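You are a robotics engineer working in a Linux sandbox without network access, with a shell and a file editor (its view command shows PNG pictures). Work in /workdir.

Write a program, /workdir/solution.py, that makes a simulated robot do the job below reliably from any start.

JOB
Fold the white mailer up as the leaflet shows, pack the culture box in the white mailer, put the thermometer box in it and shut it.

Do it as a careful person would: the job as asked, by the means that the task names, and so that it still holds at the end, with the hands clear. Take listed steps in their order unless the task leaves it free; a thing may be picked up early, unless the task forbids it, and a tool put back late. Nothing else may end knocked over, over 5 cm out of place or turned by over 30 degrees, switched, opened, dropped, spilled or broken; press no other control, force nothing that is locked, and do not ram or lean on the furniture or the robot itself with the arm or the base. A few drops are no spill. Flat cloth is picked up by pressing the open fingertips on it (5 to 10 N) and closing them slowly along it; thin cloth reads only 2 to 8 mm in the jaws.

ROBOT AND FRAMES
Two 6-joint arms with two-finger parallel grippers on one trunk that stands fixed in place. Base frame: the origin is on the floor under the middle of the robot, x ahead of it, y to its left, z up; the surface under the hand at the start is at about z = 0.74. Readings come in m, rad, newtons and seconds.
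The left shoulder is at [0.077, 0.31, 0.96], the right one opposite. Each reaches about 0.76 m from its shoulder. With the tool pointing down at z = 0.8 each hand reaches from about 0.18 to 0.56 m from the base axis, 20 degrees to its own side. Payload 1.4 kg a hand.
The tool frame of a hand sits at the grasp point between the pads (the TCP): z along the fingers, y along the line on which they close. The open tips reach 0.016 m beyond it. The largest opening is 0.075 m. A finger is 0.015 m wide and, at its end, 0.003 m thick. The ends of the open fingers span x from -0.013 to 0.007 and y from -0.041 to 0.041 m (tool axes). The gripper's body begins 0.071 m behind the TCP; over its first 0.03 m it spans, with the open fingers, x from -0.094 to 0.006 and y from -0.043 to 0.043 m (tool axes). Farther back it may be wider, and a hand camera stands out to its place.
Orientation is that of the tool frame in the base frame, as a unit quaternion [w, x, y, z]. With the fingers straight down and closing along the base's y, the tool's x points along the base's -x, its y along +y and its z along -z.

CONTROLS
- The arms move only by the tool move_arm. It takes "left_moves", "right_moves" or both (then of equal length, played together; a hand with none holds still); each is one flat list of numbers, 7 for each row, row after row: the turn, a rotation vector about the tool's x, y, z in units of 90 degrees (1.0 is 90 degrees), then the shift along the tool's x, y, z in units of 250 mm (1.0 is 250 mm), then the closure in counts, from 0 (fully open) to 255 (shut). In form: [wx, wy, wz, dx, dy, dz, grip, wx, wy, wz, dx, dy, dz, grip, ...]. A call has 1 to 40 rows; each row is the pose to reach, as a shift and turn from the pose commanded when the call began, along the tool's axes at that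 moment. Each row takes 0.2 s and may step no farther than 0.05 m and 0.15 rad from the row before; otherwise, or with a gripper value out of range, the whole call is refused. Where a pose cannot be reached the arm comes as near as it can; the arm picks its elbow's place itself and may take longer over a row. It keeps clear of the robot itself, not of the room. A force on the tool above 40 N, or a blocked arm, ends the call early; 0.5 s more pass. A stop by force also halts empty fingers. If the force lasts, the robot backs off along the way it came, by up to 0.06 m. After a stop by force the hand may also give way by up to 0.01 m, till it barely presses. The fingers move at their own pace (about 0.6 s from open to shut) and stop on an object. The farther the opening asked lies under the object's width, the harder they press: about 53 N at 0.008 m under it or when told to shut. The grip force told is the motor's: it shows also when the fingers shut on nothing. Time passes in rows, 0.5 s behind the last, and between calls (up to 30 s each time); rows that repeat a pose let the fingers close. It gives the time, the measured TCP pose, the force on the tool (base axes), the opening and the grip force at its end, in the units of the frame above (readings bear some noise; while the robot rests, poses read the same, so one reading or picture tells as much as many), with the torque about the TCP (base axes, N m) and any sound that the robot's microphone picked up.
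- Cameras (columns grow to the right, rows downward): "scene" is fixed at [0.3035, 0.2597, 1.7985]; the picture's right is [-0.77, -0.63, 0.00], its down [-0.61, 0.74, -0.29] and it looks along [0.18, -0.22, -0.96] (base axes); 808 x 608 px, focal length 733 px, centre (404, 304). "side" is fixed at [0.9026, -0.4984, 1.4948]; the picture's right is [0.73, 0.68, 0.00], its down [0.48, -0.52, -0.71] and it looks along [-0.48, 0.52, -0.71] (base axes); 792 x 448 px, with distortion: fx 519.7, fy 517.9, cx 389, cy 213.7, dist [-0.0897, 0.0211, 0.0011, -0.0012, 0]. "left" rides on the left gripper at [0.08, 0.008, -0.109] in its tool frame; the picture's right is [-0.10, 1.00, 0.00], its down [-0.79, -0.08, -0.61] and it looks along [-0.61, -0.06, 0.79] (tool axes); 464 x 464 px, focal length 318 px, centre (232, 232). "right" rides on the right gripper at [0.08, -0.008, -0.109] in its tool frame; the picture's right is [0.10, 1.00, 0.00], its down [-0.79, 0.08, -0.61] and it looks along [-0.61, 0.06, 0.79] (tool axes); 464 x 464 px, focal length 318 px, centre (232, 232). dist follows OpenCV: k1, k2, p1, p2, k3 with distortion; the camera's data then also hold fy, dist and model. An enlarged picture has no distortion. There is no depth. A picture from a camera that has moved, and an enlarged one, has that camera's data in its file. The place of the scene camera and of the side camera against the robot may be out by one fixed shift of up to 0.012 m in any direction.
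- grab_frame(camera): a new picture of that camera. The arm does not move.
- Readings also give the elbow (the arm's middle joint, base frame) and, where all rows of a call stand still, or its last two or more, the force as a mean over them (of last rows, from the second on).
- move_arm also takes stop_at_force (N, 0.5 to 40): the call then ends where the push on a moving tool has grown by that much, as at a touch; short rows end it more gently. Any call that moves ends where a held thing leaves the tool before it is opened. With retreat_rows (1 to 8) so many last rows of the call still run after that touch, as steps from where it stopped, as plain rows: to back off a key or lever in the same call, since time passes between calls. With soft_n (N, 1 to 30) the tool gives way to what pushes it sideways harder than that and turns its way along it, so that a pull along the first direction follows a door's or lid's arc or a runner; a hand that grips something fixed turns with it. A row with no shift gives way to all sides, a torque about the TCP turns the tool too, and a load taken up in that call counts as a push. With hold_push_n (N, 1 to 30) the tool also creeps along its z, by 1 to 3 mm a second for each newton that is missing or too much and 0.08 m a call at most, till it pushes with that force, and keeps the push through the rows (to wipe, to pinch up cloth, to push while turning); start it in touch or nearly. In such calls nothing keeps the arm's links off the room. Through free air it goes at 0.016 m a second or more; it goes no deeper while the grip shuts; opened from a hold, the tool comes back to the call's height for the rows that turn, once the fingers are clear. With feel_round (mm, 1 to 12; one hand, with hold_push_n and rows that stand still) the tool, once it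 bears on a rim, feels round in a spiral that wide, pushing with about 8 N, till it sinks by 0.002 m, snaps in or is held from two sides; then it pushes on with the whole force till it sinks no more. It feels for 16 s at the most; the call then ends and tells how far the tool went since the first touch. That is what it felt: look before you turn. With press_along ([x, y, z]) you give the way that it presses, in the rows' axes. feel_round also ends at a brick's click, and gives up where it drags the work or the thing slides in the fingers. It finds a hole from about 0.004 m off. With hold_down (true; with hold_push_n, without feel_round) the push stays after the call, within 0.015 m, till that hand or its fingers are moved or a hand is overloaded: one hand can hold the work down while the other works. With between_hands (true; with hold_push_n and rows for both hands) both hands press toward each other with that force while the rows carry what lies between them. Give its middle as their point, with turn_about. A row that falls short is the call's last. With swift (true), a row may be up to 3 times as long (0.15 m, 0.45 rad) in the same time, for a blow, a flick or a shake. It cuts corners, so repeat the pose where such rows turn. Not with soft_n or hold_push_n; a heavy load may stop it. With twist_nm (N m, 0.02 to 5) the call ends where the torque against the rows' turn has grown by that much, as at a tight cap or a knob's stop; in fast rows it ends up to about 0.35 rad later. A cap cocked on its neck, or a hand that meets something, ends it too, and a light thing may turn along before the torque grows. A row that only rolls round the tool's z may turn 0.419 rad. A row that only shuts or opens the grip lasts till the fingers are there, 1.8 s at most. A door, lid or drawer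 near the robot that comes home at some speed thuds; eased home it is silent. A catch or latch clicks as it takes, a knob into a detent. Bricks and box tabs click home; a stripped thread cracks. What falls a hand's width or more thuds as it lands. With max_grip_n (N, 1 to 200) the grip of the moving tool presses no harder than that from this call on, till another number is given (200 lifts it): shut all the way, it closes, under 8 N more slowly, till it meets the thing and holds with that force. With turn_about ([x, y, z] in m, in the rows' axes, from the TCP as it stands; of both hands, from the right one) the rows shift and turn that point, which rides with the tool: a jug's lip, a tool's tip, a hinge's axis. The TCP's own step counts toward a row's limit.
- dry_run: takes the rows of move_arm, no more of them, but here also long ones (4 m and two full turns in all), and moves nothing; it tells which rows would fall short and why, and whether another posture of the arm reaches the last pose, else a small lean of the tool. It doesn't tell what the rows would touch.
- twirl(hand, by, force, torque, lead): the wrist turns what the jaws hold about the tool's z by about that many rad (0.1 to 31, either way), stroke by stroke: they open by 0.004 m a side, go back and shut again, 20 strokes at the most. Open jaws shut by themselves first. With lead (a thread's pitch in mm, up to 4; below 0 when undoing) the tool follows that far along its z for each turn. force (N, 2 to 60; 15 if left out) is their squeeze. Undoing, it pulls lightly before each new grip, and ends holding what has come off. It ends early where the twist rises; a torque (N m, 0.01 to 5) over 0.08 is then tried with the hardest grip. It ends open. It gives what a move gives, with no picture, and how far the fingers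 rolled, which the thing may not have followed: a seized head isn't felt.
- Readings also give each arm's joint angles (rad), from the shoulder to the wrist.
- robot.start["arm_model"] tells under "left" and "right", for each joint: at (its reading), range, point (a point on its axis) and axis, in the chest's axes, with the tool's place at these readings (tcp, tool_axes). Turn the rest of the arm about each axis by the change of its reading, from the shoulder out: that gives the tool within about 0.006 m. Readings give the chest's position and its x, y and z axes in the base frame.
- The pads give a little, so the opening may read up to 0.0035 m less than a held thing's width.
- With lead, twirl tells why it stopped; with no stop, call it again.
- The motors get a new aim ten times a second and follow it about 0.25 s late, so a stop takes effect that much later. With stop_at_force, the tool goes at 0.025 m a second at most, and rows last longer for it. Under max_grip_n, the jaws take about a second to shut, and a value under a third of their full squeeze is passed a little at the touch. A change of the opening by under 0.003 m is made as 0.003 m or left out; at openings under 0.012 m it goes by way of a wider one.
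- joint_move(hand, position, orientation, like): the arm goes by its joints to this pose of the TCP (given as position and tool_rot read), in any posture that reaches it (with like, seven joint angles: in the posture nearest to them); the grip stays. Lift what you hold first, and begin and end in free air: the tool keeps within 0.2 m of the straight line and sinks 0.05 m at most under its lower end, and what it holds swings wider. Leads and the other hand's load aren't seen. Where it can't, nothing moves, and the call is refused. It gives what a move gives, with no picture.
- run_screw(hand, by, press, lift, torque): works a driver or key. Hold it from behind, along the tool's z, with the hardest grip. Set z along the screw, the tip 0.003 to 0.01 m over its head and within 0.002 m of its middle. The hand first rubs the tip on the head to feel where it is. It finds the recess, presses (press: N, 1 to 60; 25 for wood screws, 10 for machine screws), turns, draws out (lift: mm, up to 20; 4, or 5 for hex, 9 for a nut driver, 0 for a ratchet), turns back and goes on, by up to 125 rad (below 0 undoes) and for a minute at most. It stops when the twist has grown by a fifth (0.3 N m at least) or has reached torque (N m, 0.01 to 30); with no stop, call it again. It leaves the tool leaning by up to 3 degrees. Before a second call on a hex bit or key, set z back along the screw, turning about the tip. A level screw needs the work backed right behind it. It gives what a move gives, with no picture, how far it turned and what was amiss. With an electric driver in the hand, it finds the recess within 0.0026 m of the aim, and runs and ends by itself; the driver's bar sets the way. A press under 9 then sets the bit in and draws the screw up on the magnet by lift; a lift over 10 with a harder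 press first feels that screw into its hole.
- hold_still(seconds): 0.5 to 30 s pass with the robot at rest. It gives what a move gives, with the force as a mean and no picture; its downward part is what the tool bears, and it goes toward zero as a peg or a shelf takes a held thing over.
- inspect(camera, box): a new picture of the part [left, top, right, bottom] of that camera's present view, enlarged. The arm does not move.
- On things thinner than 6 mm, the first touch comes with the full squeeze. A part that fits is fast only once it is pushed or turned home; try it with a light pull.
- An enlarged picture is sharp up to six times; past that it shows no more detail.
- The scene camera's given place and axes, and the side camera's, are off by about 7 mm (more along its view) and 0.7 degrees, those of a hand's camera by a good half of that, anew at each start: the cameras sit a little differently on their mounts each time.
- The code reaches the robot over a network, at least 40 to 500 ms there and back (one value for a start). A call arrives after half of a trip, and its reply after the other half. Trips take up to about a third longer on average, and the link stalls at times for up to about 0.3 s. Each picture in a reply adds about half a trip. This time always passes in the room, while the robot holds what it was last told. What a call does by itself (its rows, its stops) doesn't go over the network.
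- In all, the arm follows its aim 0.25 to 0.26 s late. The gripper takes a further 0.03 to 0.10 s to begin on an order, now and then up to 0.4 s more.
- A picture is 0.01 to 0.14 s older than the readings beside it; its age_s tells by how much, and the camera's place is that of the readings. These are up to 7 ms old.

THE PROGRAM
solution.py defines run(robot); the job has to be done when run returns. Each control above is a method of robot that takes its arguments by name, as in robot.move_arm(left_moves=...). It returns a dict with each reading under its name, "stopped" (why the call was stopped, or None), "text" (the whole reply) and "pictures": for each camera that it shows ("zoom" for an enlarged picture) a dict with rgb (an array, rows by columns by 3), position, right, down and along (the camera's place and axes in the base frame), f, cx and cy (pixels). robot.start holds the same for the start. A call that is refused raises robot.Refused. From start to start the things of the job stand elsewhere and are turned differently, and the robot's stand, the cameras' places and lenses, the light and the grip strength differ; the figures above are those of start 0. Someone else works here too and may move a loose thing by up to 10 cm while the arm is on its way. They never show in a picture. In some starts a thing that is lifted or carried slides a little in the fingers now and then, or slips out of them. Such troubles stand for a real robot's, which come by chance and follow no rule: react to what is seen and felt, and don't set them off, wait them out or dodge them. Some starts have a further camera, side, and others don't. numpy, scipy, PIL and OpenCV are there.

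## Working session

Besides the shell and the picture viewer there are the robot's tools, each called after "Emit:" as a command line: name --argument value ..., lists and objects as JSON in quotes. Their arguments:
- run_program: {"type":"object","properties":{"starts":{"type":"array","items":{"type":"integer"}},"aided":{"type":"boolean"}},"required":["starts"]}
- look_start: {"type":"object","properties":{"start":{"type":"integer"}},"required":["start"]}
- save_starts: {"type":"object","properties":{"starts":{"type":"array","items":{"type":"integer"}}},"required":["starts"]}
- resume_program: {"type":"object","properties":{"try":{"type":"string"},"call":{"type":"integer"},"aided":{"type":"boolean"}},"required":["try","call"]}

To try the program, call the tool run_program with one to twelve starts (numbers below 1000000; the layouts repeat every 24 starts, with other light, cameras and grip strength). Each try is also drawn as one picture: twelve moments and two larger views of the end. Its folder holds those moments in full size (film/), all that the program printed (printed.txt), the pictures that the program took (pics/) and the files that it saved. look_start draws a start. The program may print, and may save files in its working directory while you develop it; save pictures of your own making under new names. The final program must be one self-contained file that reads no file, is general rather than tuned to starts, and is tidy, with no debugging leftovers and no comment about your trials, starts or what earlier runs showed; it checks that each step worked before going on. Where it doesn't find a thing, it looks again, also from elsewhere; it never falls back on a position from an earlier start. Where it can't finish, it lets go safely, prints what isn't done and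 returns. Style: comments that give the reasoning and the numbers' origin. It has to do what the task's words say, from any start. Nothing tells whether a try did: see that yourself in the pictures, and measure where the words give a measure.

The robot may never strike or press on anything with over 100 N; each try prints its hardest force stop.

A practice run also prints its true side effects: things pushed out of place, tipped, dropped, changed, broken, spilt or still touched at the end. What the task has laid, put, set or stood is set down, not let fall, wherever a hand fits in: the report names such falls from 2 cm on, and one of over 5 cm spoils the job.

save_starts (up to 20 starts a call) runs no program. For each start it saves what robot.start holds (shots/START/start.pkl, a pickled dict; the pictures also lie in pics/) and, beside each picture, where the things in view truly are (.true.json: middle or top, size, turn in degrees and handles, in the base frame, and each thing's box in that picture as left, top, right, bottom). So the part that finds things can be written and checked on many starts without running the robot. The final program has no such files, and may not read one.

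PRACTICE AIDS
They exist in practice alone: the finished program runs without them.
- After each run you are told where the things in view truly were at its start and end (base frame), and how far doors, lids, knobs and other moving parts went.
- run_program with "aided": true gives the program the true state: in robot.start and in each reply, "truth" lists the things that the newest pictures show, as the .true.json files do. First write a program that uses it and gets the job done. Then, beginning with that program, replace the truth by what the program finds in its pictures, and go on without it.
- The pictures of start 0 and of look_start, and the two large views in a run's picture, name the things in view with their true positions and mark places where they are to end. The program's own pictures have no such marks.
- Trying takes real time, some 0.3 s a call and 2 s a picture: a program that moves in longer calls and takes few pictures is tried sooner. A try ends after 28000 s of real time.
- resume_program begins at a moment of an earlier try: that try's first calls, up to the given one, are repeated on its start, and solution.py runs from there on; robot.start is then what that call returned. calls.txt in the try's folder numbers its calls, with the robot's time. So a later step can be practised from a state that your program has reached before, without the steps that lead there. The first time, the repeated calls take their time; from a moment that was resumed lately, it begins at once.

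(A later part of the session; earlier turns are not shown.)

```bash
cd /workdir && cat src/j_pack.py src/l_job.py
```

```text
from i_plan import *

# ---------------------------------------------------------------- the boxes
# A grip is (degrees by which the hand leans towards its camera, m from the box's middle to the tips).
# In the mailer the hand has to lean by 25 degrees, for the fingers' backs to clear the walls; the
# long box is held near its end, where the fingers come down beside the culture box and not on it.
PACKING_GRIPS = {CULTURE: [(25, 0.0)], THERMOMETER: [(25, 0.03)]}
# On the open table any lean will do that keeps the camera and the fingers' backs off it.
FREE_GRIPS = [(lean, 0.0) for lean in (25, 10, 38, -5, -20)]
# The boxes are light cartons; this holds them and leaves no dent.
BOX_GRIP = 12


def grip_on(name, lean, along):
    """The tool's pose in the frame of a box: camera towards its +x, fingertips 8 mm above its underside."""
    r = frame(turn(EY, np.radians(lean)) @ -EZ, EX)
    return pose(r, [along, 0, 0.008 - SIZES[name][2] / 2] - TIP_Z * r[:, 2])


def heading_of(t):
    return np.arctan2(t[1, 0], t[0, 0])


class Packer(Closer):
    """Finds the two boxes, moves them about, and packs them."""

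    def __init__(self, robot):
        super().__init__(robot)
        self.boxes, self.packed, self.grip = {}, [], None

    def panels(self):
        return np.array(list(panel_poses(self.base, self.angles).values()))

    def spot(self, name, pic, camera):
        """Note where a picture shows a box, if it shows over half of its outline."""
        t, length, share = seek_box(tinted(pic, name, self.white[camera]), name, self.panels())
        found = share > 0.8 and length > 1.1 * SIZES[name][:2].sum() and 0.1 < t[0, 3] < 0.85 and abs(t[1, 3]) < 0.7
        self.trace_box(name, pic, camera, t, length, share)
        if found:
            self.boxes[name] = t
        return found

    def hand_for(self, name):
        return "left" if self.boxes[name][1, 3] > self.base[1, 3] else "right"

    def find_box(self, name, first):
        """Look for a box from above, with the hand named first and then the other, and with the scene camera."""
        for hand in (first, OTHER[first]):
            for x, y in ((0.28, 0.33), (0.42, 0.36), (0.26, 0.47), (0.3, 0.17)):
                if self.spot(name, self.overview(hand, x, y), hand):
                    return
            self.park(hand)
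            if self.spot(name, self.scene_picture(), "scene"):
                return
        raise Trouble("the %s is not to be seen" % name)

    def in_mailer(self, name):
        return np.all(np.abs(apply(inv(self.base), self.boxes[name][:3, 3])[:2]) < (SIDE_X, FRONT_Y))

    def carried(self, hand, grip, start, end):
        """The best way for a box from one pose on the table to another, held just clear of the
        table and turning either way round: the arm's least ease on it, and the box's poses."""
        ways, change = [], wrap(heading_of(end) - heading_of(start))
        for angle in (change, change - np.sign(change) * 2 * np.pi):
            n = int(max(abs(angle) / 0.25, apart(start, end)[0] / 0.05)) + 1
            way = [pose(turn(EZ, s * angle) @ start[:3, :3], start[:3, 3] + s * (end - start)[:3, 3] + 0.012 * EZ)
                   for s in np.linspace(0, 1, n + 1)]
            ease = min(0.25, *(self.arms[hand].ease(t @ grip) for t in [start, end] + way))
            ways.append((ease - 0.01 * abs(angle), way))
        return max(ways, key=lambda way: way[0])

    def best_grip(self, name, hand, start, end, grips):
        """The easiest way to take a box that gets it from start to end: the ease, the grip, and the
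        box's pose, which may be either way round."""
        options = []
        for grip in (grip_on(name, *numbers) for numbers in grips):
            for t in (start, slid(start, [np.pi, 0, 0])):
                # The camera has to clear the folded mailer.
                x, y, _ = apply(inv(self.base) @ t @ grip, HAND_BODY).T
                fouls = self.degrees("front") > 40 and np.any((np.abs(x) < 0.16) & (y > -0.075) & (y < 0.1))
                options.append((self.carried(hand, grip, t, end)[0] - fouls, grip, t))
        return max(options, key=lambda option: option[0])

    def poking(self, hand, points):
        """Aims with the lowest corner of the shut fingers at these points, as upright as the arm
        reaches with ease, and rolled so that the hand clears the trunk."""
        arm = self.arms[hand]

        def steepest(point, roll):
            for pitch in range(0, 71, 2):
                t = aimed(hand, point, pitch, 0, roll)
                if arm.motor_angles(t)[1] > 0.13:
                    break
            return Aim(t, 0).shifted((point[2] - apply(t, hand_parts(0)[0])[:, 2].min()) * EZ)

        # Slanted, the fingertip lies lower with its narrow side along the slant.
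        slanted = np.abs(flat(points) - SHOULDERS[hand]).max() > 0.43
        return max(([steepest(point, roll) for point in points] for roll in [0, -45, 45, -90, 90][::-1 if slanted else 1]),
                   key=lambda aims: min(0.1, *(arm.ease(aim.t) for aim in aims)))

    def nudge(self, name, hand):
        """Push a box that no grip reaches towards the middle of the arm's reach."""
        t = self.boxes[name]
        wanted = on_table(SHOULDERS[hand] + 0.34 + 0.05j * SIDE[hand]) - t[:3, 3]
        axis = int(abs(wanted @ t[:3, 1]) > 0.7 * abs(wanted @ t[:3, 0]))
        way = t[:3, axis] * np.sign(wanted @ t[:3, axis])
        behind = on_table(flat(t[:3, 3])) - way * (SIZES[name][axis] / 2 + 0.026) + 0.006 * EZ
        aims = self.poking(hand, behind + np.linspace(0, 0.11, 4)[:, None] * way)
        self.follow(0, **{hand: self.flight(hand, aims[0].shifted(0.06 * EZ))})
        self.arrive(hand, aims[0])
        self.go(hand, *aims[1:], step=0.008)
        self.go(hand, aims[-1].shifted(0.06 * EZ - 0.01 * way), step=0.02, rest=0)

    def pick(self, name, hand, end, grips):
        """Grip a box so that it can be carried to end. Returns its pose as it was gripped."""
        arm, width = self.arms[hand], SIZES[name][1]
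        for _ in range(6):
            ease, self.grip, t = self.best_grip(name, hand, self.boxes[name], end, grips)
            if ease < 0.02:
                need(grips is FREE_GRIPS, "the %s cannot be packed from where it lies" % name)
                self.nudge(name, hand)
                self.find_box(name, hand)
                continue
            aim = Aim(t @ self.grip, min(OPEN, width + 0.026))
            self.follow(4, **{hand: self.flight(hand, aim.shifted(0.06 * EZ))})
            # The box may have been moved since it was seen.
            if not self.spot(name, self.hand_picture(hand), hand):
                self.go(hand, aim.shifted(0.12 * EZ), step=0.02, rest=0)
                self.find_box(name, hand)
                continue
            seen = min((slid(self.boxes[name], [flip, 0, 0]) for flip in (0, np.pi)), key=lambda s: apart(s, t)[1])
            if apart(seen, t)[0] > 0.015 or apart(seen, t)[1] > 0.15:
                continue
            aim = Aim(seen @ self.grip, aim.gap)
            self.arrive(hand, aim.shifted(0.02 * EZ))
            self.arrive(hand, aim, step=0.007)
            need(arm.miss()[2] > -0.005, "a finger has come down on the %s" % name)
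            arm.grip_limit = BOX_GRIP
            self.go(hand, Aim(aim.t, 0), rest=6)
            self.rep(hand, "gripped")
            need(abs(1.044 * arm.opening - width) < 0.006 or self.fake, "the %s is not between the fingers" % name)
            arm.carrying = True
            return seen
        raise Trouble("the %s cannot be gripped where it lies" % name)

    def held_pose(self, name, hand, held):
        """Where a box truly sits in the tool's frame, as it may have slid; held is where it was last."""
        tool = self.arms[hand].true_pose()
        pic = self.hand_picture(hand)
        t, length, share = fit_box([tinted(pic, name, self.white[hand])], name, tool @ held, self.panels(), HELD)
        self.trace_box(name, pic, "held", t, length, share, tool @ held)
        need(abs(1.044 * self.arms[hand].opening - SIZES[name][1]) < 0.008, "the %s has slipped out" % name)
        return inv(tool) @ t if share > 0.75 and length > 0.06 else held

    def box_aim(self, name, t, held, tipped=0.0):
        """The aim that puts a box at t, or tipped to the mailer's front by some degrees with its lowest
        corner at that height. If it has tilted in the fingers, the hand follows by 8 degrees at most."""
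        tilt = rotvec((self.grip @ held)[:3, :3])[1]
        box = about(t[:3, 3], self.base[:3, 0], np.radians(tipped)) @ t @ pose(turn(EY, tilt - np.clip(tilt, -0.14, 0.14)))
        box[2, 3] += corners_of(name, t)[:, 2].min() - corners_of(name, box)[:, 2].min()
        return Aim(box @ inv(held), 0)

    def carry(self, name, hand, end, grips):
        """Take a box to a pose just above end. Returns where it sits in the tool's frame."""
        start = self.pick(name, hand, end, grips)
        way = self.carried(hand, self.grip, start, end)[1]
        self.go(hand, Aim(way[0] @ self.grip, 0), step=0.005, rest=2)
        held = self.held_pose(name, hand, inv(self.grip))
        self.go(hand, *(self.box_aim(name, t, held) for t in way), step=0.016, rest=2)
        return self.held_pose(name, hand, held)

    def set_down(self, name, hand, aim, room):
        """Lower a box till it stands, and open by room (m) on each side."""
        arm = self.arms[hand]
        self.go(hand, aim, aim.pushing(-2 * EZ), step=0.008, rest=2)
        self.rep(hand, "set down")
        need(arm.miss()[2] > -0.012, "the %s has come down on something" % name)
        arm.carrying = False
        self.go(hand, Aim(aim.t, arm.opening + 2 * room), rest=2)
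        arm.grip_limit = 200

    def move_box(self, name, end):
        """Put a box elsewhere on the table."""
        hand = self.hand_for(name)
        self.set_down(name, hand, self.box_aim(name, end, self.carry(name, hand, end, FREE_GRIPS)), 0.01)
        self.go(hand, self.arms[hand].goal.shifted(0.06 * EZ), step=0.016, rest=0)
        self.boxes[name] = end

    def berth(self, name, side, x, y, z, base=None):
        """A box's pose in the mailer's frame, from its underside's middle (mm), for the hand of this side."""
        place = np.array([side * x, y, z]) / 1000 + SIZES[name][2] / 2 * EZ
        return (self.base if base is None else base) @ pose(turn(EZ, (1 - side) * np.pi / 2), place)

    def beside(self, name, side, z=0, base=None):
        """Where a box is brought before it is lifted over the side wall."""
        return self.berth(name, side, 135 + 500 * SIZES[name][0], -12, z, base)

    def pack(self, name):
        """The culture box goes to the back of the floor and the thermometer box before it."""
        hand = self.hand_for(name)
        side, arm = SIDE_OF[hand], self.arms[hand]
        held = self.carry(name, hand, self.beside(name, side), PACKING_GRIPS[name])
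        # The way down, as (x, y, z in mm, degrees tipped); the side wall is 67 mm high. The farther back a
        # box goes, the more the hand has to lean to the front, to keep its wrist off the upright lid.
        if name == CULTURE:
            way = [(30, -5, 80, 8), (30, 17, 26, 20), (30, 24, 3, 22)]
        else:
            y = np.clip(1000 * apply(inv(self.base), corners_of(CULTURE, self.boxes[CULTURE]))[:, 1].min() - 20, -26, -16)
            way = [(0, -20, 80, 2), (0, y - 4, 26, 3), (0, y - 4, 16, 3), (0, y, 3, 4)]

        def aims():
            return [self.box_aim(name, self.berth(name, side, *key[:3]), held, key[3]) for key in way]

        self.go(hand, self.box_aim(name, self.beside(name, side, 80), held), aims()[0], step=0.016, rest=0)
        self.arrive(hand, aims()[1])
        held = self.held_pose(name, hand, held)
        self.go(hand, *aims()[1:-1], step=0.008, rest=0)
        self.set_down(name, hand, aims()[-1], 0.004)
        self.go(hand, self.backed(arm.goal, 75), step=0.012, rest=0)
        self.travel(side, self.aside(side, arm.goal), self.ready(side))

    def look_for(self, name):
        """Find a box again: in the mailer first, and else on the table. Notes whether it is packed."""
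        hand = self.hand_for(name)
        side = SIDE_OF[hand]
        self.travel(side, self.at(side, (70, -25, 130), (22, 30, -90), 75))
        self.go(hand, self.arms[hand].goal, rest=2)
        if not self.spot(name, self.hand_picture(hand), hand):
            self.find_box(name, hand)
        for side in HAND_AT:
            self.travel(side, self.ready(side))
        if self.in_mailer(name):
            self.packed.append(name)
from k_push import *


# ------------------------------------------------------------------ the job
class Job(Arranger):
    """The steps in their order; each is checked in pictures, and repeated if it has not worked."""

    def __init__(self, robot):
        super().__init__(robot)
        self.shut = False

    def withdraw(self, hand):
        """Stop pushing, set down what the hand carries, open it, and draw it back from the work."""
        arm = self.arms[hand]
        self.resume(hand)
        while arm.carrying and arm.opening > 0.02 and arm.miss()[2] > -0.006 and arm.goal.tip()[2] > TABLE + 0.012:
            self.go(hand, arm.goal.shifted(-0.008 * EZ), rest=2)
        arm.carrying, arm.grip_limit = False, 200
        self.go(hand, Aim(arm.goal.t, min(OPEN, arm.opening + 0.02)))
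        if self.degrees("front") < 10:
            self.go(hand, self.backed(arm.goal, 70 * (lowest(arm.goal.t) < TABLE + 0.05)), step=0.02, rest=0)
            self.park(hand)
        elif lowest(arm.goal.t) < TABLE + 0.14:
            self.leave(SIDE_OF[hand], 70)
        else:
            self.travel(SIDE_OF[hand], self.aside(SIDE_OF[hand], arm.goal), self.ready(SIDE_OF[hand]))

    def let_go(self):
        """After a mishap the hand that works goes first, and the one that holds the work down last."""
        for hand in sorted(HANDS, key=lambda hand: np.linalg.norm(self.arms[hand].goal.push)):
            for _ in range(3):
                try:
                    self.withdraw(hand)
                    break
                except (Trouble, self.robot.Refused):
                    self.take_over(hand)

    def attempt(self, what, action):
        """Whether an action went through without a mishap."""
        try:
            action()
            return True
        except (Trouble, self.robot.Refused) as trouble:
            print("While %s: %s" % (what, trouble))
            self.let_go()
            return False

    def step(self, what, done, work, check, tries=3, enough=None):
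        """Work and check till a step is done. If it never is, the job goes on only if that is enough."""
        for _ in range(tries):
            if done():
                return
            self.attempt(what, work)
            need(self.attempt(what, check) or self.attempt(what, check), "the outcome of %s cannot be seen" % what)
        need((enough or done)(), "%s did not come right in %d tries" % (what, tries))

    def put_aside(self, name, swept=()):
        self.step("moving the %s aside" % name, lambda: self.better_place(name, swept) is None,
                  lambda: self.move_box(name, self.better_place(name, swept)),
                  lambda: (self.find_box(name, self.hand_for(name)), self.park(self.hand_for(name))), enough=lambda: True)

    def lay_out(self):
        self.map_table()
        swept = self.swept()
        for name in SIZES:
            self.put_aside(name, swept)
        self.push_into_place()

    def push_into_place(self):
        self.step("laying the blank out", self.laid_out, self.push_blank, self.find_blank, 16, lambda: self.laid_out(2))
        for side in HAND_AT:
            self.travel(side, self.ready(side))
        self.look()

    def fold(self, what, done, work, check, tries=3, enough=None):
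        """A step at the mailer, which is first put back if it has been shoved or moved."""
        def placed_work():
            if self.degrees("front") < 45 and not self.laid_out(2):
                self.park(*HANDS)
                self.push_into_place()
            elif self.degrees("front") > 70 and self.degrees("lid") < 25 and not 5 < self.degrees("back") < 27:
                self.step("putting the mailer back", lambda: self.laid_out(1.2), self.drag_mailer, self.look, 2, lambda: True)
            work()

        self.step(what, done, placed_work, check, tries, enough)

    def fold_walls(self):
        def ears(ear, wall):
            return [((ear, side), -60, 20) for side in HAND_AT if self.degrees(wall) > 45]

        self.fold("raising the front wall", lambda: self.degrees("front") > 79, self.raise_front,
                  lambda: self.look(("front", 0, 110), *ears("front ear", "front")), 4, lambda: self.degrees("front") > 70)
        self.fold("lifting the lid", lambda: self.degrees("back") > 27, self.lift_lid,
                  lambda: self.look(("back", 0, 60), (("wing", 1), 0, 60), tips=(0, 7, 14, 21)), 4)
        self.fold("raising the back wall", lambda: self.degrees("back") > 79, self.raise_back,
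                  lambda: self.look(("back", 0, 110), ("lid", -20, 40), (("wing", 1), 0, 45), *ears("back ear", "back")),
                  4, lambda: self.degrees("back") > 70)
        self.goal = BEST_X

    def fold_in_ears(self):
        for side in HAND_AT:
            self.fold("folding the ears in", lambda: not self.loose_ears(side), lambda: self.fold_ears(side),
                      lambda: self.look((("front ear", side), -50, 110), (("back ear", side), -50, 110)))

    def fold_sides(self):
        for side in HAND_AT:
            self.fold("folding a side wall", lambda: self.latched(side), lambda: self.fold_side(side),
                      lambda: self.look_at_side(side), 4)

    def pack_box(self, name):
        def work():
            self.put_aside(name)
            self.pack(name)

        self.fold("packing the " + name, lambda: name in self.packed, work, lambda: (self.look_for(name), self.look()), 4)

    def fold_flaps(self):
        self.fold("folding the tuck", lambda: self.degrees("tuck") > 50, self.fold_tuck, lambda: self.look(("tuck", 0, 100)))
        for side in HAND_AT:
            self.fold("folding a wing", lambda: self.degrees("wing", side) > 84, lambda: self.fold_wing(side),
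                      lambda: self.look((("wing", side), 0, 120)))

    def look_at_lid(self):
        """A lid that has not caught springs back to about 55 degrees, with the tuck in plain view."""
        shape = self.look(("lid", 30, 92), guesses=[{"lid": 55, "tuck": tuck} for tuck in (55, 66, 97)])
        self.shut = self.degrees("lid") > 84 and shape.share() > 0.75

    def close(self):
        self.fold("shutting the lid", lambda: self.shut, self.shut_lid, self.look_at_lid, 4)
        self.park(*HANDS)

    def stages(self):
        return [("finding the blank", self.survey), ("laying the work out", self.lay_out),
                ("raising the front and back walls", self.fold_walls), ("folding the ears in", self.fold_in_ears),
                ("folding the side walls", self.fold_sides), ("packing the culture box", lambda: self.pack_box(CULTURE)),
                ("packing the thermometer box", lambda: self.pack_box(THERMOMETER)),
                ("folding the tuck and the wings", self.fold_flaps), ("shutting the lid", self.close)]


def run(robot):
    job = Job(robot)
    stages = job.stages()
    for k, (_, stage) in enumerate(stages):
        try:
            stage()
        except (Trouble, robot.Refused) as trouble:
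            job.let_go()
            print("Stopped: %s. Not done: %s." % (trouble, ", ".join(name for name, _ in stages[k:])))
            return
    print("The mailer is folded, packed and shut.")
```

```bash
cd /workdir && cat src/d_rig.py src/x.py
```

```text
from c_things import *


# ------------------------------------------------- where the hands truly are
def gravity_torques(hand, q):
    """Rough torques of the arm's own weight; they only serve to scale its sag."""
    t, pts, axes = forward(hand, q)
    masses = np.array([0, 1.4, 1.0, 0.45, 0.4, 0.6])
    centres = np.array([pts[0], (pts[1] + pts[2]) / 2, (pts[2] + pts[3]) / 2, (pts[3] + pts[4]) / 2, pts[5],
                        apply(t, [-0.044, 0, -0.09])])
    moments = np.cumsum((masses[:, None] * centres)[::-1], 0)[::-1] - np.cumsum(masses[::-1])[::-1, None] * pts
    return -9.81 * (moments[:, 1] * axes[:, 0] - moments[:, 0] * axes[:, 1])


def beam_gap(t):
    """The robot refuses commands that put the open hand this near the beam under its shoulders (from dry_run)."""
    x, y, z = apply(t, HAND_BODY).T
    return (x[(z < 0.88) & (np.abs(y) < 0.44)] - 0.161).min(initial=1.0)


class Arm:
    """The readings come from the motors. What lies between them and the true tool pose is
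    fitted at each start: the joints' zero errors, sag and play, and the place of the arm's foot."""

    # zero errors (rad), sag (rad / N m), play (rad), foot (rad, m): typical values and their spread
    MEAN = np.r_[np.zeros(6), [0, 7e-4, 5e-4, 9e-3, 0.012, 0], [-0.0023, -0.0012, -5e-4, -9e-4, -0.0025, -0.0013],
                 [0, -0.015, 0, 0, 0, 0]]
    SIGMA = np.r_[[0.02, 0.015, 0.02, 0.05, 0.04, 0.03], [1e-6, 5e-4, 1e-3, 5e-3, 8e-3, 1e-6], np.full(6, 8e-4),
                  [0.006, 0.01, 0.015, 0.025, 0.025, 0.005]]
    # How far a command has to lead each joint before friction lets it move (rad, and rad more for
    # each N m of its load), and how far it hangs under its command; all as read in free air.
    FRICTION = np.array([0.007, 0.01, 0.008, 0.02, 0.016, 0.0125])
    LOAD_FRICTION = np.array([0, 0.002, 0.002, 0.007, 0, 0])
    DROOP = np.array([0, 0.003, 0.002, 0.0015, 0, 0])
    # The joints' stiffness (N m / rad), from the forces read while pressing on the table.
    STIFFNESS = np.array([70, 75, 70, 12, 10, 8])

    def __init__(self, hand):
        self.hand = hand
        self.errors = self.MEAN.copy()
        self.mount = None
        self.friction, self.droop = self.FRICTION.copy(), self.DROOP.copy()
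        self.q = None
        self.heading = np.zeros(6)
        self.command = None
        self.goal = None
        self.lags = []
        self.opening = OPEN
        self.grip_limit = 200
        self.sent = None
        self.carrying = self.jolted = False

    def foot(self, errors):
        shoulder = pose(None, LINES[self.hand][0][0])
        return shoulder @ twist(errors[18:]) @ inv(shoulder)

    def true_pose(self, q=None, heading=None, errors=None):
        q, heading = (self.q, self.heading) if q is None else (q, heading)
        e = self.errors if errors is None else errors
        bent = q + e[:6] + e[6:12] * gravity_torques(self.hand, q) + e[12:18] * heading
        return self.foot(e) @ forward(self.hand, bent)[0]

    def motor_angles(self, t):
        """Motor angles that put the tool truly at t (play aside), and their margin to the limits."""
        e = self.errors
        q, margin = inverse(self.hand, inv(self.foot(e)) @ t)
        q = q - e[:6] - e[6:12] * gravity_torques(self.hand, q)
        return q, min(margin, (q - Q_MIN).min(), (Q_MAX - q).min())

    def nearest_angles(self, aim):
        """The same for an aim. One that lies at the edge of the reach is tilted about its fingertip, by up
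        to 15 degrees: about the line between the fingertips, or any way if they are shut."""
        best = self.motor_angles(aim.t)
        for angle in np.radians(np.arange(1, 16)):
            if best[1] > 0.03:
                break
            axes = [way * aim.t[:3, k] for k in ((1, 0) if aim.gap < 0.001 and not self.carrying else (1,)) for way in (1, -1)]
            best = max([best] + [self.motor_angles(about(aim.tip(), axis, angle) @ aim.t) for axis in axes], key=lambda b: b[1])
        return best

    def trunk_gap(self, t, q=None):
        """How far the open hand stays ahead of the trunk, which ends at x = 0.135, and of what the
        robot allows at these motor angles."""
        read = forward(self.hand, self.motor_angles(t)[0] if q is None else q)[0]
        return min(apply(inv(self.foot(self.errors)) @ t, HAND_BODY)[:, 0].min() - 0.135, beam_gap(read))

    def ease(self, t):
        """The margin to the joints' limits or, if that is less, to the trunk; 0.01 m counts as 0.1 rad."""
        q, margin = self.motor_angles(t)
        return min(margin, 10 * self.trunk_gap(t, q) - 0.05)

    def load_friction(self, q):
        return self.LOAD_FRICTION * np.abs(gravity_torques(self.hand, q))

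    def tip(self):
        """Where the fingertip that the hand works with truly is."""
        return apply(self.true_pose(), [0, self.goal.y, TIP_Z])

    def miss(self):
        return self.goal.tip() - self.tip()

    def shortfall(self):
        """The further force that would bring the fingertip from where it is to where it should be."""
        t, pts, axes = forward(self.hand, self.q)
        levers = np.cross(axes, apply(t, [0, self.goal.y, TIP_Z]) - pts)
        return np.linalg.solve(levers.T @ (levers / self.STIFFNESS[:, None]), self.miss())

    def calibrate(self, told_mount, fingers, views):
        """Fit the errors to camera poses that were measured on the blank."""
        def weight(information, floor):
            spread = np.linalg.inv(information + np.eye(6)) + np.diag(floor ** 2)
            return np.linalg.cholesky(np.linalg.inv(spread)).T

        # What the model leaves unexplained is about 2 mrad and 0.5 mm.
        weights = [weight(v[3], np.array([0.002] * 3 + [0.0005] * 3)) for v in views]
        finger_weight = weight(fingers[1], np.array([0.002] * 3 + [0.0005] * 3))

        def misses(x):
            errors, mount = self.MEAN + x[:24] * self.SIGMA, told_mount @ twist(x[24:] * MOUNT_SIGMA)
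            out = [x, finger_weight @ (x[24:] * MOUNT_SIGMA - fingers[0])]
            for (q, heading, seen, _), w in zip(views, weights):
                d = inv(seen) @ self.true_pose(q, heading, errors) @ mount
                out.append(w @ np.r_[rotvec(d[:3, :3]), d[:3, 3]])
            return np.concatenate(out)

        fit = least_squares(misses, np.zeros(30), loss="soft_l1", f_scale=2.5, max_nfev=25)
        self.errors = self.MEAN + fit.x[:24] * self.SIGMA
        self.mount = told_mount @ twist(fit.x[24:] * MOUNT_SIGMA)
        return np.sqrt(np.mean(fit.fun[36:] ** 2))


class Trouble(Exception):
    """A step went wrong; the text says how."""


def need(condition, otherwise):
    if not condition:
        raise Trouble(otherwise)


class Aim:
    """What a hand is to do at one moment: its true pose, its opening, and the force (base
    axes) with which it pushes at a fingertip, which lies at this y of the tool."""

    def __init__(self, t, gap, push=0, y=0.0):
        self.t, self.gap, self.push, self.y = t, gap, np.zeros(3) + push, y

    def tip(self):
        return apply(self.t, [0, self.y, TIP_Z])

    def towards(self, other, s):
        """Part of the way to another aim; the fingertip goes straight."""
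        y = self.y + s * (other.y - self.y)
        r = blend(self.t, other.t, s)[:3, :3]
        tip = self.tip() + s * (other.tip() - self.tip())
        return Aim(pose(r, tip - r @ [0, y, TIP_Z]), self.gap + s * (other.gap - self.gap),
                   self.push + s * (other.push - self.push), y)

    def shifted(self, by):
        return Aim(pose(None, by) @ self.t, self.gap, y=self.y)

    def pushing(self, force):
        aim = copy.copy(self)
        aim.push = np.zeros(3) + force
        return aim


def through(start, aims, step=0.012):
    """One aim for each row of 0.2 s: at most step (m), and 6 rad or 600 N for each metre of it."""
    path = []
    for b in aims:
        a = path[-1] if path else start
        d, turned = apart(a.t, b.t)
        n = int(max(d, turned / 6, np.linalg.norm(b.push - a.push) / 600, abs(b.gap - a.gap) / 2) / step) + 1
        path += [a.towards(b, (i + 1) / n) for i in range(n)]
    return path


class Rig:
    """Both arms, driven along true poses with their errors and friction allowed for."""

    def __init__(self, robot):
        self.robot = robot
        self.arms = {hand: Arm(hand) for hand in HANDS}
        self.reply = None
        self.clicks = 0
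        self.note(robot.start)
        for hand, arm in self.arms.items():
            arm.mount = inv(self.read_pose(hand)) @ Picture(robot.start["pictures"][hand]).told

    def read_pose(self, hand):
        w, x, y, z = self.reply[hand + "_tool_rot"]
        return pose(Rotation.from_quat([x, y, z, w]).as_matrix(), self.reply[hand + "_position"])

    def note(self, reply):
        self.reply = reply
        self.clicks += sum(line.count("click") for line in reply["text"].splitlines() if line.startswith("heard"))
        for hand, arm in self.arms.items():
            arm.q = np.array(reply[hand + "_joint angles"])[[0, 1, 3, 4, 5, 6]]
            arm.opening = reply[hand + "_gripper_width"]
        return reply

    def take_over(self, hand):
        """Rows count from the last command, which no reading tells: give one that is known."""
        arm = self.arms[hand]
        t = forward(hand, arm.q)[0]
        x, y, z, w = Rotation.from_matrix(t[:3, :3]).as_quat()
        try:
            self.note(self.robot.joint_move(hand=hand, position=t[:3, 3].tolist(), orientation=[w, x, y, z],
                                            like=np.insert(arm.q, 2, 0).tolist()))
            arm.jolted = False
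        except self.robot.Refused:
            # Close to the trunk this is refused; the reading has to do till the hand is in the open.
            arm.jolted = True
        arm.command = t
        self.resume(hand)

    def resume(self, hand):
        """Go on from where a hand truly is."""
        arm = self.arms[hand]
        arm.goal = Aim(arm.true_pose(), arm.goal.gap if arm.goal else OPEN)

    def commands(self, arm, path):
        """Joint commands for a path. The joints are springs with friction: each is led by its
        friction the way it moves, and by the twist that gives the wanted force."""
        mark, out = arm.nearest_angles(arm.goal)[0], []
        for aim in path:
            q, margin = arm.nearest_angles(aim)
            need(margin > -0.03, "the %s hand cannot reach %s" % (arm.hand, np.round(aim.tip(), 3)))
            # A joint turns round only once the path has gone back by more than the readings' grain.
            moved = np.abs(q - mark) > np.where((q - mark) * arm.heading > 0, 0, 0.002)
            arm.heading = np.where(moved, np.sign(q - mark), arm.heading)
            mark = np.where(moved, q, mark)
            lead = arm.heading * (arm.friction + arm.load_friction(q) - arm.errors[12:18]) - arm.droop
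            t, pts, axes = forward(arm.hand, q)
            lead += np.cross(axes, apply(t, [0, aim.y, TIP_Z]) - pts) @ aim.push / arm.STIFFNESS
            # A hard push puts the command well behind the hand, at times too near the trunk.
            t = forward(arm.hand, q + lead)[0]
            q = inverse(arm.hand, pose(None, -beam_gap(t) * EX) @ t)[0] if beam_gap(t) < 0 else q + lead
            out.append(np.r_[np.clip(q, Q_MIN + 0.002, Q_MAX - 0.002), aim.gap])
        arm.goal = path[-1]
        return out

    def follow(self, rest=1, **paths):
        """Move the named hands along their paths, together; rest more rows let them settle."""
        wanted = [self.commands(self.arms[hand], path) for hand, path in paths.items()]
        steps = [np.array([qs[min(k, len(qs) - 1)] for qs in wanted]) for k in range(max(map(len, wanted)) + rest)]
        while steps:
            steps = self.play(list(paths), steps)

    def play(self, hands, steps):
        """One call of move_arm for the first of these joint commands; returns those still to do."""
        arms = [self.arms[hand] for hand in hands]
        last = np.array([np.r_[inverse(arm.hand, arm.command)[0], q[6]] for arm, q in zip(arms, steps[0])])
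        rows = []
        for step in steps:
            # Rows are put in where a step would pass the robot's limits of 0.05 m and 0.15 rad.
            gaps = [apart(forward(hand, a)[0], forward(hand, b)[0]) for hand, a, b in zip(hands, last, step)]
            n = max(max(int(d / 0.046), int(a / 0.14)) for d, a in gaps) + 1
            rows += [last + (step - last) * (i + 1) / n for i in range(n)]
            last = step
        moves = {}
        for k, arm in enumerate(arms):
            numbers = []
            for row in rows[:40]:
                d = inv(arm.command) @ forward(arm.hand, row[k])[0]
                closure = round(255 * np.clip(1 - row[k, 6] / OPEN, 0, 1))
                numbers += [*(rotvec(d[:3, :3]) / (np.pi / 2)), *(d[:3, 3] / 0.25), closure]
            moves[arm.hand + "_moves"] = [float(v) for v in numbers]
        reply = self.note(self.robot.move_arm(**moves, max_grip_n=min(arm.grip_limit for arm in arms)))
        for arm, sent in zip(arms, rows[:40][-1]):
            arm.command, arm.sent = forward(arm.hand, sent)[0], sent
        trouble = reply["stopped"] or next((key for key in reply if "out of reach" in key), None)
        if not trouble:
            return rows[40:]
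        if "now the measured one" not in trouble:
            for hand in hands:
                self.take_over(hand)
            raise Trouble(trouble)
        # A stop leaves both hands with commands that are known only roughly.
        for hand, arm in self.arms.items():
            arm.command, arm.jolted = self.read_pose(hand), True
        row = re.search(r"row (\d+)", trouble)
        if "held thing" in trouble and row and not any(arm.carrying for arm in arms):
            # A flap that slides off a pad counts as a lost load, which it is not.
            for hand, arm in self.arms.items():
                if hand not in hands and arm.goal.push.any():
                    self.play([hand], [arm.sent[None]] * 2)
            return rows[int(row.group(1)):]
        for hand in HANDS:
            self.resume(hand)
        raise Trouble(trouble)

    def go(self, hand, *aims, step=0.012, rest=1):
        self.follow(rest, **{hand: through(self.arms[hand].goal, aims, step)})

    def arrive(self, hand, *aims, step=0.012, within=0.0025):
        """Go through free air, and once or twice more if the fingertip ends too far off."""
        self.go(hand, *aims, step=step, rest=2)
        for _ in range(2):
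            if np.linalg.norm(self.arms[hand].miss()) > within:
                self.resume(hand)
                self.go(hand, aims[-1], rest=2)

    def swing(self, hand, target, start=None, step=0.035):
        """A path to an aim that is straight in the joints, for long ways through free air."""
        arm = self.arms[hand]
        start = start or arm.goal
        a, b = arm.nearest_angles(start)[0], arm.nearest_angles(target)[0]
        n = max(int(np.abs(b - a).max() / (3 * step)), int(apart(start.t, target.t)[0] / step)) + 1
        return [Aim(arm.true_pose(a + (b - a) * (i + 1) / n, 0), target.gap) for i in range(n - 1)] + [target]

    def learn_friction(self, hand):
        """After a move through free air, each joint trails its command by its friction and droop."""
        arm = self.arms[hand]
        arm.lags.append((arm.heading, inverse(hand, arm.command)[0] - arm.q - arm.heading * arm.load_friction(arm.q)))
        headings, lags = (np.array(v) for v in zip(*arm.lags))
        for i in range(6):
            rows = np.r_[np.c_[headings[:, i], -np.ones(len(lags))], np.eye(2)]
            arm.friction[i], arm.droop[i] = np.linalg.pinv(rows) @ np.r_[lags[:, i], arm.FRICTION[i], arm.DROOP[i]]

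    def hand_picture(self, hand):
        arm = self.arms[hand]
        pic = Picture(self.robot.grab_frame(camera=hand)["pictures"][hand])
        pic.pose = arm.true_pose() @ arm.mount
        pic.hide([apply(arm.true_pose(), p) for p in hand_parts(arm.opening)[:9]] + self.body(OTHER[hand]), 6)
        return pic

    def body(self, hand):
        """Convex pieces that cover a hand and its arm."""
        arm = self.arms[hand]
        t = arm.true_pose()
        _, pts, axes = forward(hand, arm.q)
        # The fifth joint's motor stands out ahead of the wrist.
        pts[5] += 0.07 * SIDE[hand] * axes[4]
        pts = apply(arm.foot(arm.errors), pts)
        ball = 0.05 * np.concatenate([np.eye(3), -np.eye(3), box_corners(*[(-0.577, 0.577)] * 3)])
        links = [np.concatenate([pts[i] + ball, pts[j] + ball]) for i, j in ((1, 2), (2, 3), (3, 5), (4, 5))]
        return [apply(t, p) for p in hand_parts(arm.opening)] + links
"""experiment helpers (M frame in mm)"""
from l_job import *
import dev, clear, sys, pickle
def short(k): return k if isinstance(k,str) else {'front ear':'fe','back ear':'be'}.get(k[0],k[0][0])+'RL'[k[1]<0]
D=np.radians
NAME={'front':'front wall','back':'back wall','lid':'lid','tuck':'tuck flap'}
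for s_,w_ in ((1,'right'),(-1,'left')):
    NAME.update({('outer',s_):w_+' outer wall',('top',s_):w_+' wall top',('inner',s_):w_+' inner wall',('front ear',s_):w_+' front ear',('back ear',s_):w_+' back ear',('wing',s_):w_+' lid wing'})
def caller():
    f=sys._getframe(2)
    while f.f_code.co_name in('follow','go','arrive','travel','sweep'): f=f.f_back
    return f.f_code.co_name+str(f.f_lineno)
class Dev:
    cams=('scene',); quiet=False; fake=False; clicks=0; low=[]
    def trace_calibration(j,hand,views,misfit): print(hand,len(views),'views',round(misfit,2))
    def where(j,h,y=None): a=j.arms[h]; return apply(inv(j.base)@a.true_pose(),[0,a.goal.y if y is None else y,TIP_Z])*1000
    def rep(j,h,label,y=None): j.fake or j.quiet or print(label,h[0],j.where(h,y),'miss',j.where(h,y)-apply(inv(j.base),j.arms[h].goal.tip())*1000,'F',j.base[:3,:3].T@np.array(j.reply[h+'_force']),'w',round(j.reply[h+'_gripper_width']*1000,1),j.reply[h+'_grip_force'])
    def snap(j,label,cams=('side',),**k): dev.snap(j,label,cams=cams,**k)
    watch=(); verbose=False
    def trace(j,h,axes):
        if j.fake or not j.watch or not j.verbose: return
        a=j.arms[h]; print('   ',j.ang(*j.watch),'push',axes.T@a.goal.push,'miss',1000*axes.T@(apply(a.true_pose(),[0,a.goal.y,TIP_Z])-a.goal.tip()),'F',-axes.T@j.reply[h+'_force'])
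    def true_angles(j):
        T=dev.truth(j); return {k:D(T[n]['now']) for k,n in NAME.items() if n in T and 'now' in T[n]}
    def pictures(j): j._pics=super().pictures(); return j._pics
    def look(j,*searches,label=None,**kw):
        label=label or sys._getframe(1).f_code.co_name+str(sys._getframe(1).f_lineno)
        if j.fake: return j.flush(label)
        b0,A0,G0=j.base,dict(j.angles),dict(j.give); T={}
        try: shape=super().look(*searches,**kw)
        finally:
            pics=j._pics; del j._pics
            for r in j.robot.recent[-3:]: T.update({t['name'].replace('white mailer','').strip():t for t in r.get('truth') or []})
            TA={k:D(T[n]['now']) for k,n in NAME.items() if n in T and 'now' in T[n]}
            j.robot.npic+=1; pickle.dump((label,[dev.pack(p) for p in pics],b0,A0,G0,searches,kw,TA),open(f'look_{j.robot.npic:03d}.pkl','wb'))
            ims=[cv2.resize(p.rgb[...,::-1],(int(464*p.rgb.shape[1]/p.rgb.shape[0]),464),interpolation=cv2.INTER_AREA) for p in pics]; im=np.hstack(ims); cv2.putText(im,label,(8,30),0,1,(0,255,255),2); cv2.imwrite(f'look_{j.robot.npic:03d}.jpg',im)
        d=inv(b0)@j.base
        print('look',j.robot.npic,f'| {shape.share():.2f} moved {d[0,3]*1000:.0f},{d[1,3]*1000:.0f},{np.degrees(d[1,0]):.1f}',' '.join(short(k)+f'={np.degrees(v):.0f}'+(f'({np.degrees(TA[k]):.0f}!)' if abs(TA.get(k,v)-v)>D(3) else '') for k,v in j.angles.items() if j.give[k]>.05 and abs(v-j.told.get(k,0))>D(2) or abs(TA.get(k,v)-v)>D(3)))
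        j.told=dict(j.angles)
        return shape
    told={}
    def trace_box(j,name,pic,cam,t,length,share,was=None):
        T=[x for x in j.robot.last.get('truth') or [] if x['name']==name]; im=pic.rgb[...,::-1].copy(); s=f'{name[:5]} {cam} {length*1000:.0f} {share:.2f}'
        if t is not None:
            for p in box_outline(pic,name,t,j.panels())[1]: cv2.circle(im,tuple(np.round(p).astype(int)),1,(255,0,0),-1)
            if was is not None: d=inv(was)@t; s+=f' slid {d[:3,3]*1000} tilt {np.degrees(rotvec(d[:3,:3])[1]):.0f}'
            else: s+=f' at {t[0,3]:.3f},{t[1,3]:.3f},{np.degrees(heading_of(t)):.0f} M{apply(inv(j.base),t[:3,3])[:2]*1000}'
        cv2.putText(im,s[:22],(8,30),0,.8,(0,255,255),2); j.robot.npic+=1; cv2.imwrite(f'box_{j.robot.npic:03d}.jpg',im)
        if not j.quiet or share<.85: print('  box',j.robot.npic,s)
    def spot(j,*a): return j.fake or super().spot(*a)
    def hand_picture(j,h): return None if j.fake else super().hand_picture(h)
    def held_pose(j,n,h,held): return held if j.fake else super().held_pose(n,h,held)
    def find_blank(j):
        pic=super().find_blank(); e=j.__dict__.pop('expected',None); p,h=flat(j.base[:3,3]),flat(j.base[:3,0])
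        if e: print(f'  push {e[3][0]} k{e[4]} {e[5]*1000:.0f}/{e[2]} -> {p.real:.3f},{p.imag:.3f},{np.degrees(np.angle(h)):.1f} err {(p-e[0]).real*1000:.0f},{(p-e[0]).imag*1000:.0f},{np.degrees(np.angle(h/e[1])):.1f}')
        return pic
    use_truth=True; near={}; tips=False
    def flush(j,label=''):
        print('--',label,'; '.join(f'{k[0]}={v[0]*1000:.0f}({v[1]} {v[2]} {v[3]})' for k,v in j.near.items() if j.tips or not k[1])); j.near.clear()
    def peek(j,label=''):
        if j.fake: return j.flush(label)
        j.snap(label,j.cams,r=.22)
        for h in HANDS:
            if 0<np.linalg.norm(j.arms[h].goal.push)<15: j.rep(h,'    ')
    def ang(j,*names):
        if j.fake: return ''
        T=dev.truth(j); m=T.get('')
        return ' '.join(f"{''.join(w[0] for w in n.split())}={T[n]['now'] if n in T else '?'}" for n in names)+(f" @{m['centre'][0]},{m['centre'][1]},{m['yaw']:.0f}" if m else '')
    def follow(j,rest=1,**paths):
        n=max(len(p) for p in paths.values()); worst=(9,); near={}; reach=(9,)
        for k in list(range(0,n,1 if j.fake else 3))+[n-1]:
            a={h:(paths[h][min(k,len(paths[h])-1)] if h in paths else j.arms[h].goal) for h in HANDS}
            worst=min(worst,clear.hands(j.arms['left'],a['left'].t,a['left'].gap,j.arms['right'],a['right'].t,a['right'].gap)+(k,))
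            for h in paths:
                worst=min(worst,clear.trunk(j.arms[h],a[h].t,a[h].gap)+(k,)); reach=min(reach,(j.arms[h].motor_angles(a[h].t)[1],h,k))
            if j.fake:
                A=next((x.angles for x in a.values() if hasattr(x,'angles')),j.angles)
                for h in HANDS:
                    if h in paths or A is not j.angles:
                        for name,(d,part) in [*clear.mailer(a[h].t,a[h].gap,j.base,A,True).items(),*[(n,(d,l.upper())) for n,(d,l) in clear.links(j.arms[h],a[h].t,j.base,A).items()]]:
                            key=h[0]+':'+clear.nm(name)+'*'*part.isupper()
                            if d<near.get(key,(.005,))[0]: near[key]=(d,part,k,' '.join(f'{short(c)}{np.degrees(a):.0f}' for c,a in A.items() if abs(a-j.angles.get(c,0))>.01))
        who=j.robot.n+1 if not j.fake else __import__('sys')._getframe(0).f_code.co_name and caller()
        if worst[0]<0.005: print('!! clearance',round(worst[0]*1000),worst[1:],'of',n,'call',who)
        if reach[0]<(.15 if j.fake else 0.05): print('!! reach',round(reach[0],2),reach[1:],'of',n,'call',who)
        if not j.fake: return super().follow(rest,**paths)
        for h,p in paths.items():
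            for aim in p:
                w=apply(inv(j.base)@aim.t,clear.shape(round(aim.gap*1000))[0][::7]); j.low.append(w[w[:,2]<.03])
        for k,v in near.items():
            key=(k,'tip' in v[1])
            if v[0]<j.near.get(key,(9,))[0]: j.near[key]=(v[0],v[1],who,v[3])
        j.rows+=n+rest+3
        for h,p in paths.items():
            arm=j.arms[h]; arm.goal=p[-1].towards(p[-1],0); arm.q=arm.motor_angles(arm.goal.t)[0]; arm.opening=max(arm.goal.gap,abs(arm.goal.y)/.522)
            j.reply[h+'_grip_force']=10 if .001<arm.goal.gap<.066 else 0
_through=through
def through_dev(start,aims,step=0.012):
    path=[]; last=start
    for b in aims:
        seg=_through(last,[b],step); A=getattr(last,'angles',None) or getattr(b,'angles',None); last=b
        if hasattr(b,'angles'):
            for i,x in enumerate(seg): x.angles={k:A.get(k,0)+(v-A.get(k,0))*(i+1)/len(seg) for k,v in b.angles.items()}
        path+=seg
    return path
for m_ in ('d_rig','f_moves','g_fold','h_lid','j_pack','k_push'): sys.modules[m_].through=through_dev
class X(Dev,Job): pass
def upgrade(j):
    for a in j.arms.values():
        a.__dict__={**Arm(a.hand).__dict__,**a.__dict__}
        if a.friction[1]>.018: a.friction=a.friction-[0,.017,.01,.003,0,0]; a.lags=[]
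    if not hasattr(j,'give'): j.give={k:LOOSE if abs(v)>.05 else FIRM for k,v in j.angles.items()}
    for k,v in dict(white={},boxes={},packed=[],table=None,grip=None).items(): j.__dict__.setdefault(k,v)
    return j
def load(robot,run,name,cls=X):
    j=dev.load(cls,robot,run,name); j.start_no=dev.start_no(); return upgrade(j)
def offline(run,name,cls=X):
    import pickle,glob
    n,d=pickle.load(open(glob.glob(f'/workdir/runs/{run}*/ck_{name}.pkl')[0],'rb')); j=cls.__new__(cls); j.__dict__.update(d); return upgrade(j)
def fake(x=.39,y=0,yaw=-90,**A):
    from plan import ang
    j=offline('022','survey'); j.fake=True; j.rows=0; j.reply={**{h+'_grip_force':0 for h in HANDS},**{h+'_force':[0,0,25] for h in HANDS}}; j.base=pose(turn(EZ,D(yaw)),[x,y,TABLE]); j.angles={**dict.fromkeys(CREASES,0.),**ang(**A)}
    j.give={k:LOOSE if abs(v)>.05 else FIRM for k,v in j.angles.items()}
    for s,h in HAND_AT.items():
        a=j.arms[h]; a.errors=Arm.MEAN.copy(); a.errors[18:]=0; a.goal=j.ready(s); a.q=a.motor_angles(a.goal.t)[0]
    return j
KEYS=['survey','laid','walls','ears','sides','cult','therm','flaps','shut']
def stages(j,first=None,last='shut'):
    """run the stages after checkpoint `first` up to `last`, saving checkpoints"""
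    import time,traceback
    j.__dict__.setdefault('shut',False); a=KEYS.index(first)+1 if first in KEYS else KEYS.index(first[1:]) if first else 0
    for key,(name,stage) in list(zip(KEYS,j.stages()))[a:KEYS.index(last)+1]:
        try: stage()
        except (Trouble,j.robot.Refused) as t:
            print('STOPPED in',name,':',t,[f'{f.name}:{f.lineno}' for f in traceback.extract_tb(t.__traceback__)][1:]); j.let_go(); return False
        dev.save(j,key)
    return True
def fresh(robot):
    j=X(dev.Proxy(robot)); j.start_no=dev.start_no(); return j
def tab(j,label,side=1):
    T=dev.truth(j); w='right' if side>0 else 'left'
    try: o,t,i=[T[w+n]['now'] for n in(' outer wall',' wall top',' inner wall')]
    except KeyError: print(label,'no truth'); return
    p=panel_poses(np.eye(4),{('outer',1):D(o),('top',1):D(t),('inner',1):D(i)})[('inner',1)]
    h=HAND_AT[side]
    print(label,o,t,i,'back',T.get('back wall',{}).get('now'),'tab',1000*apply(p,[.238,0,.0015])[[0,2]],'tip',j.where(h,0),'F',j.base[:3,:3].T@np.array(j.reply[h+'_force']),'w',round(j.reply[h+'_gripper_width']*1000,1),j.reply[h+'_grip_force'],'clicks',j.clicks)
```

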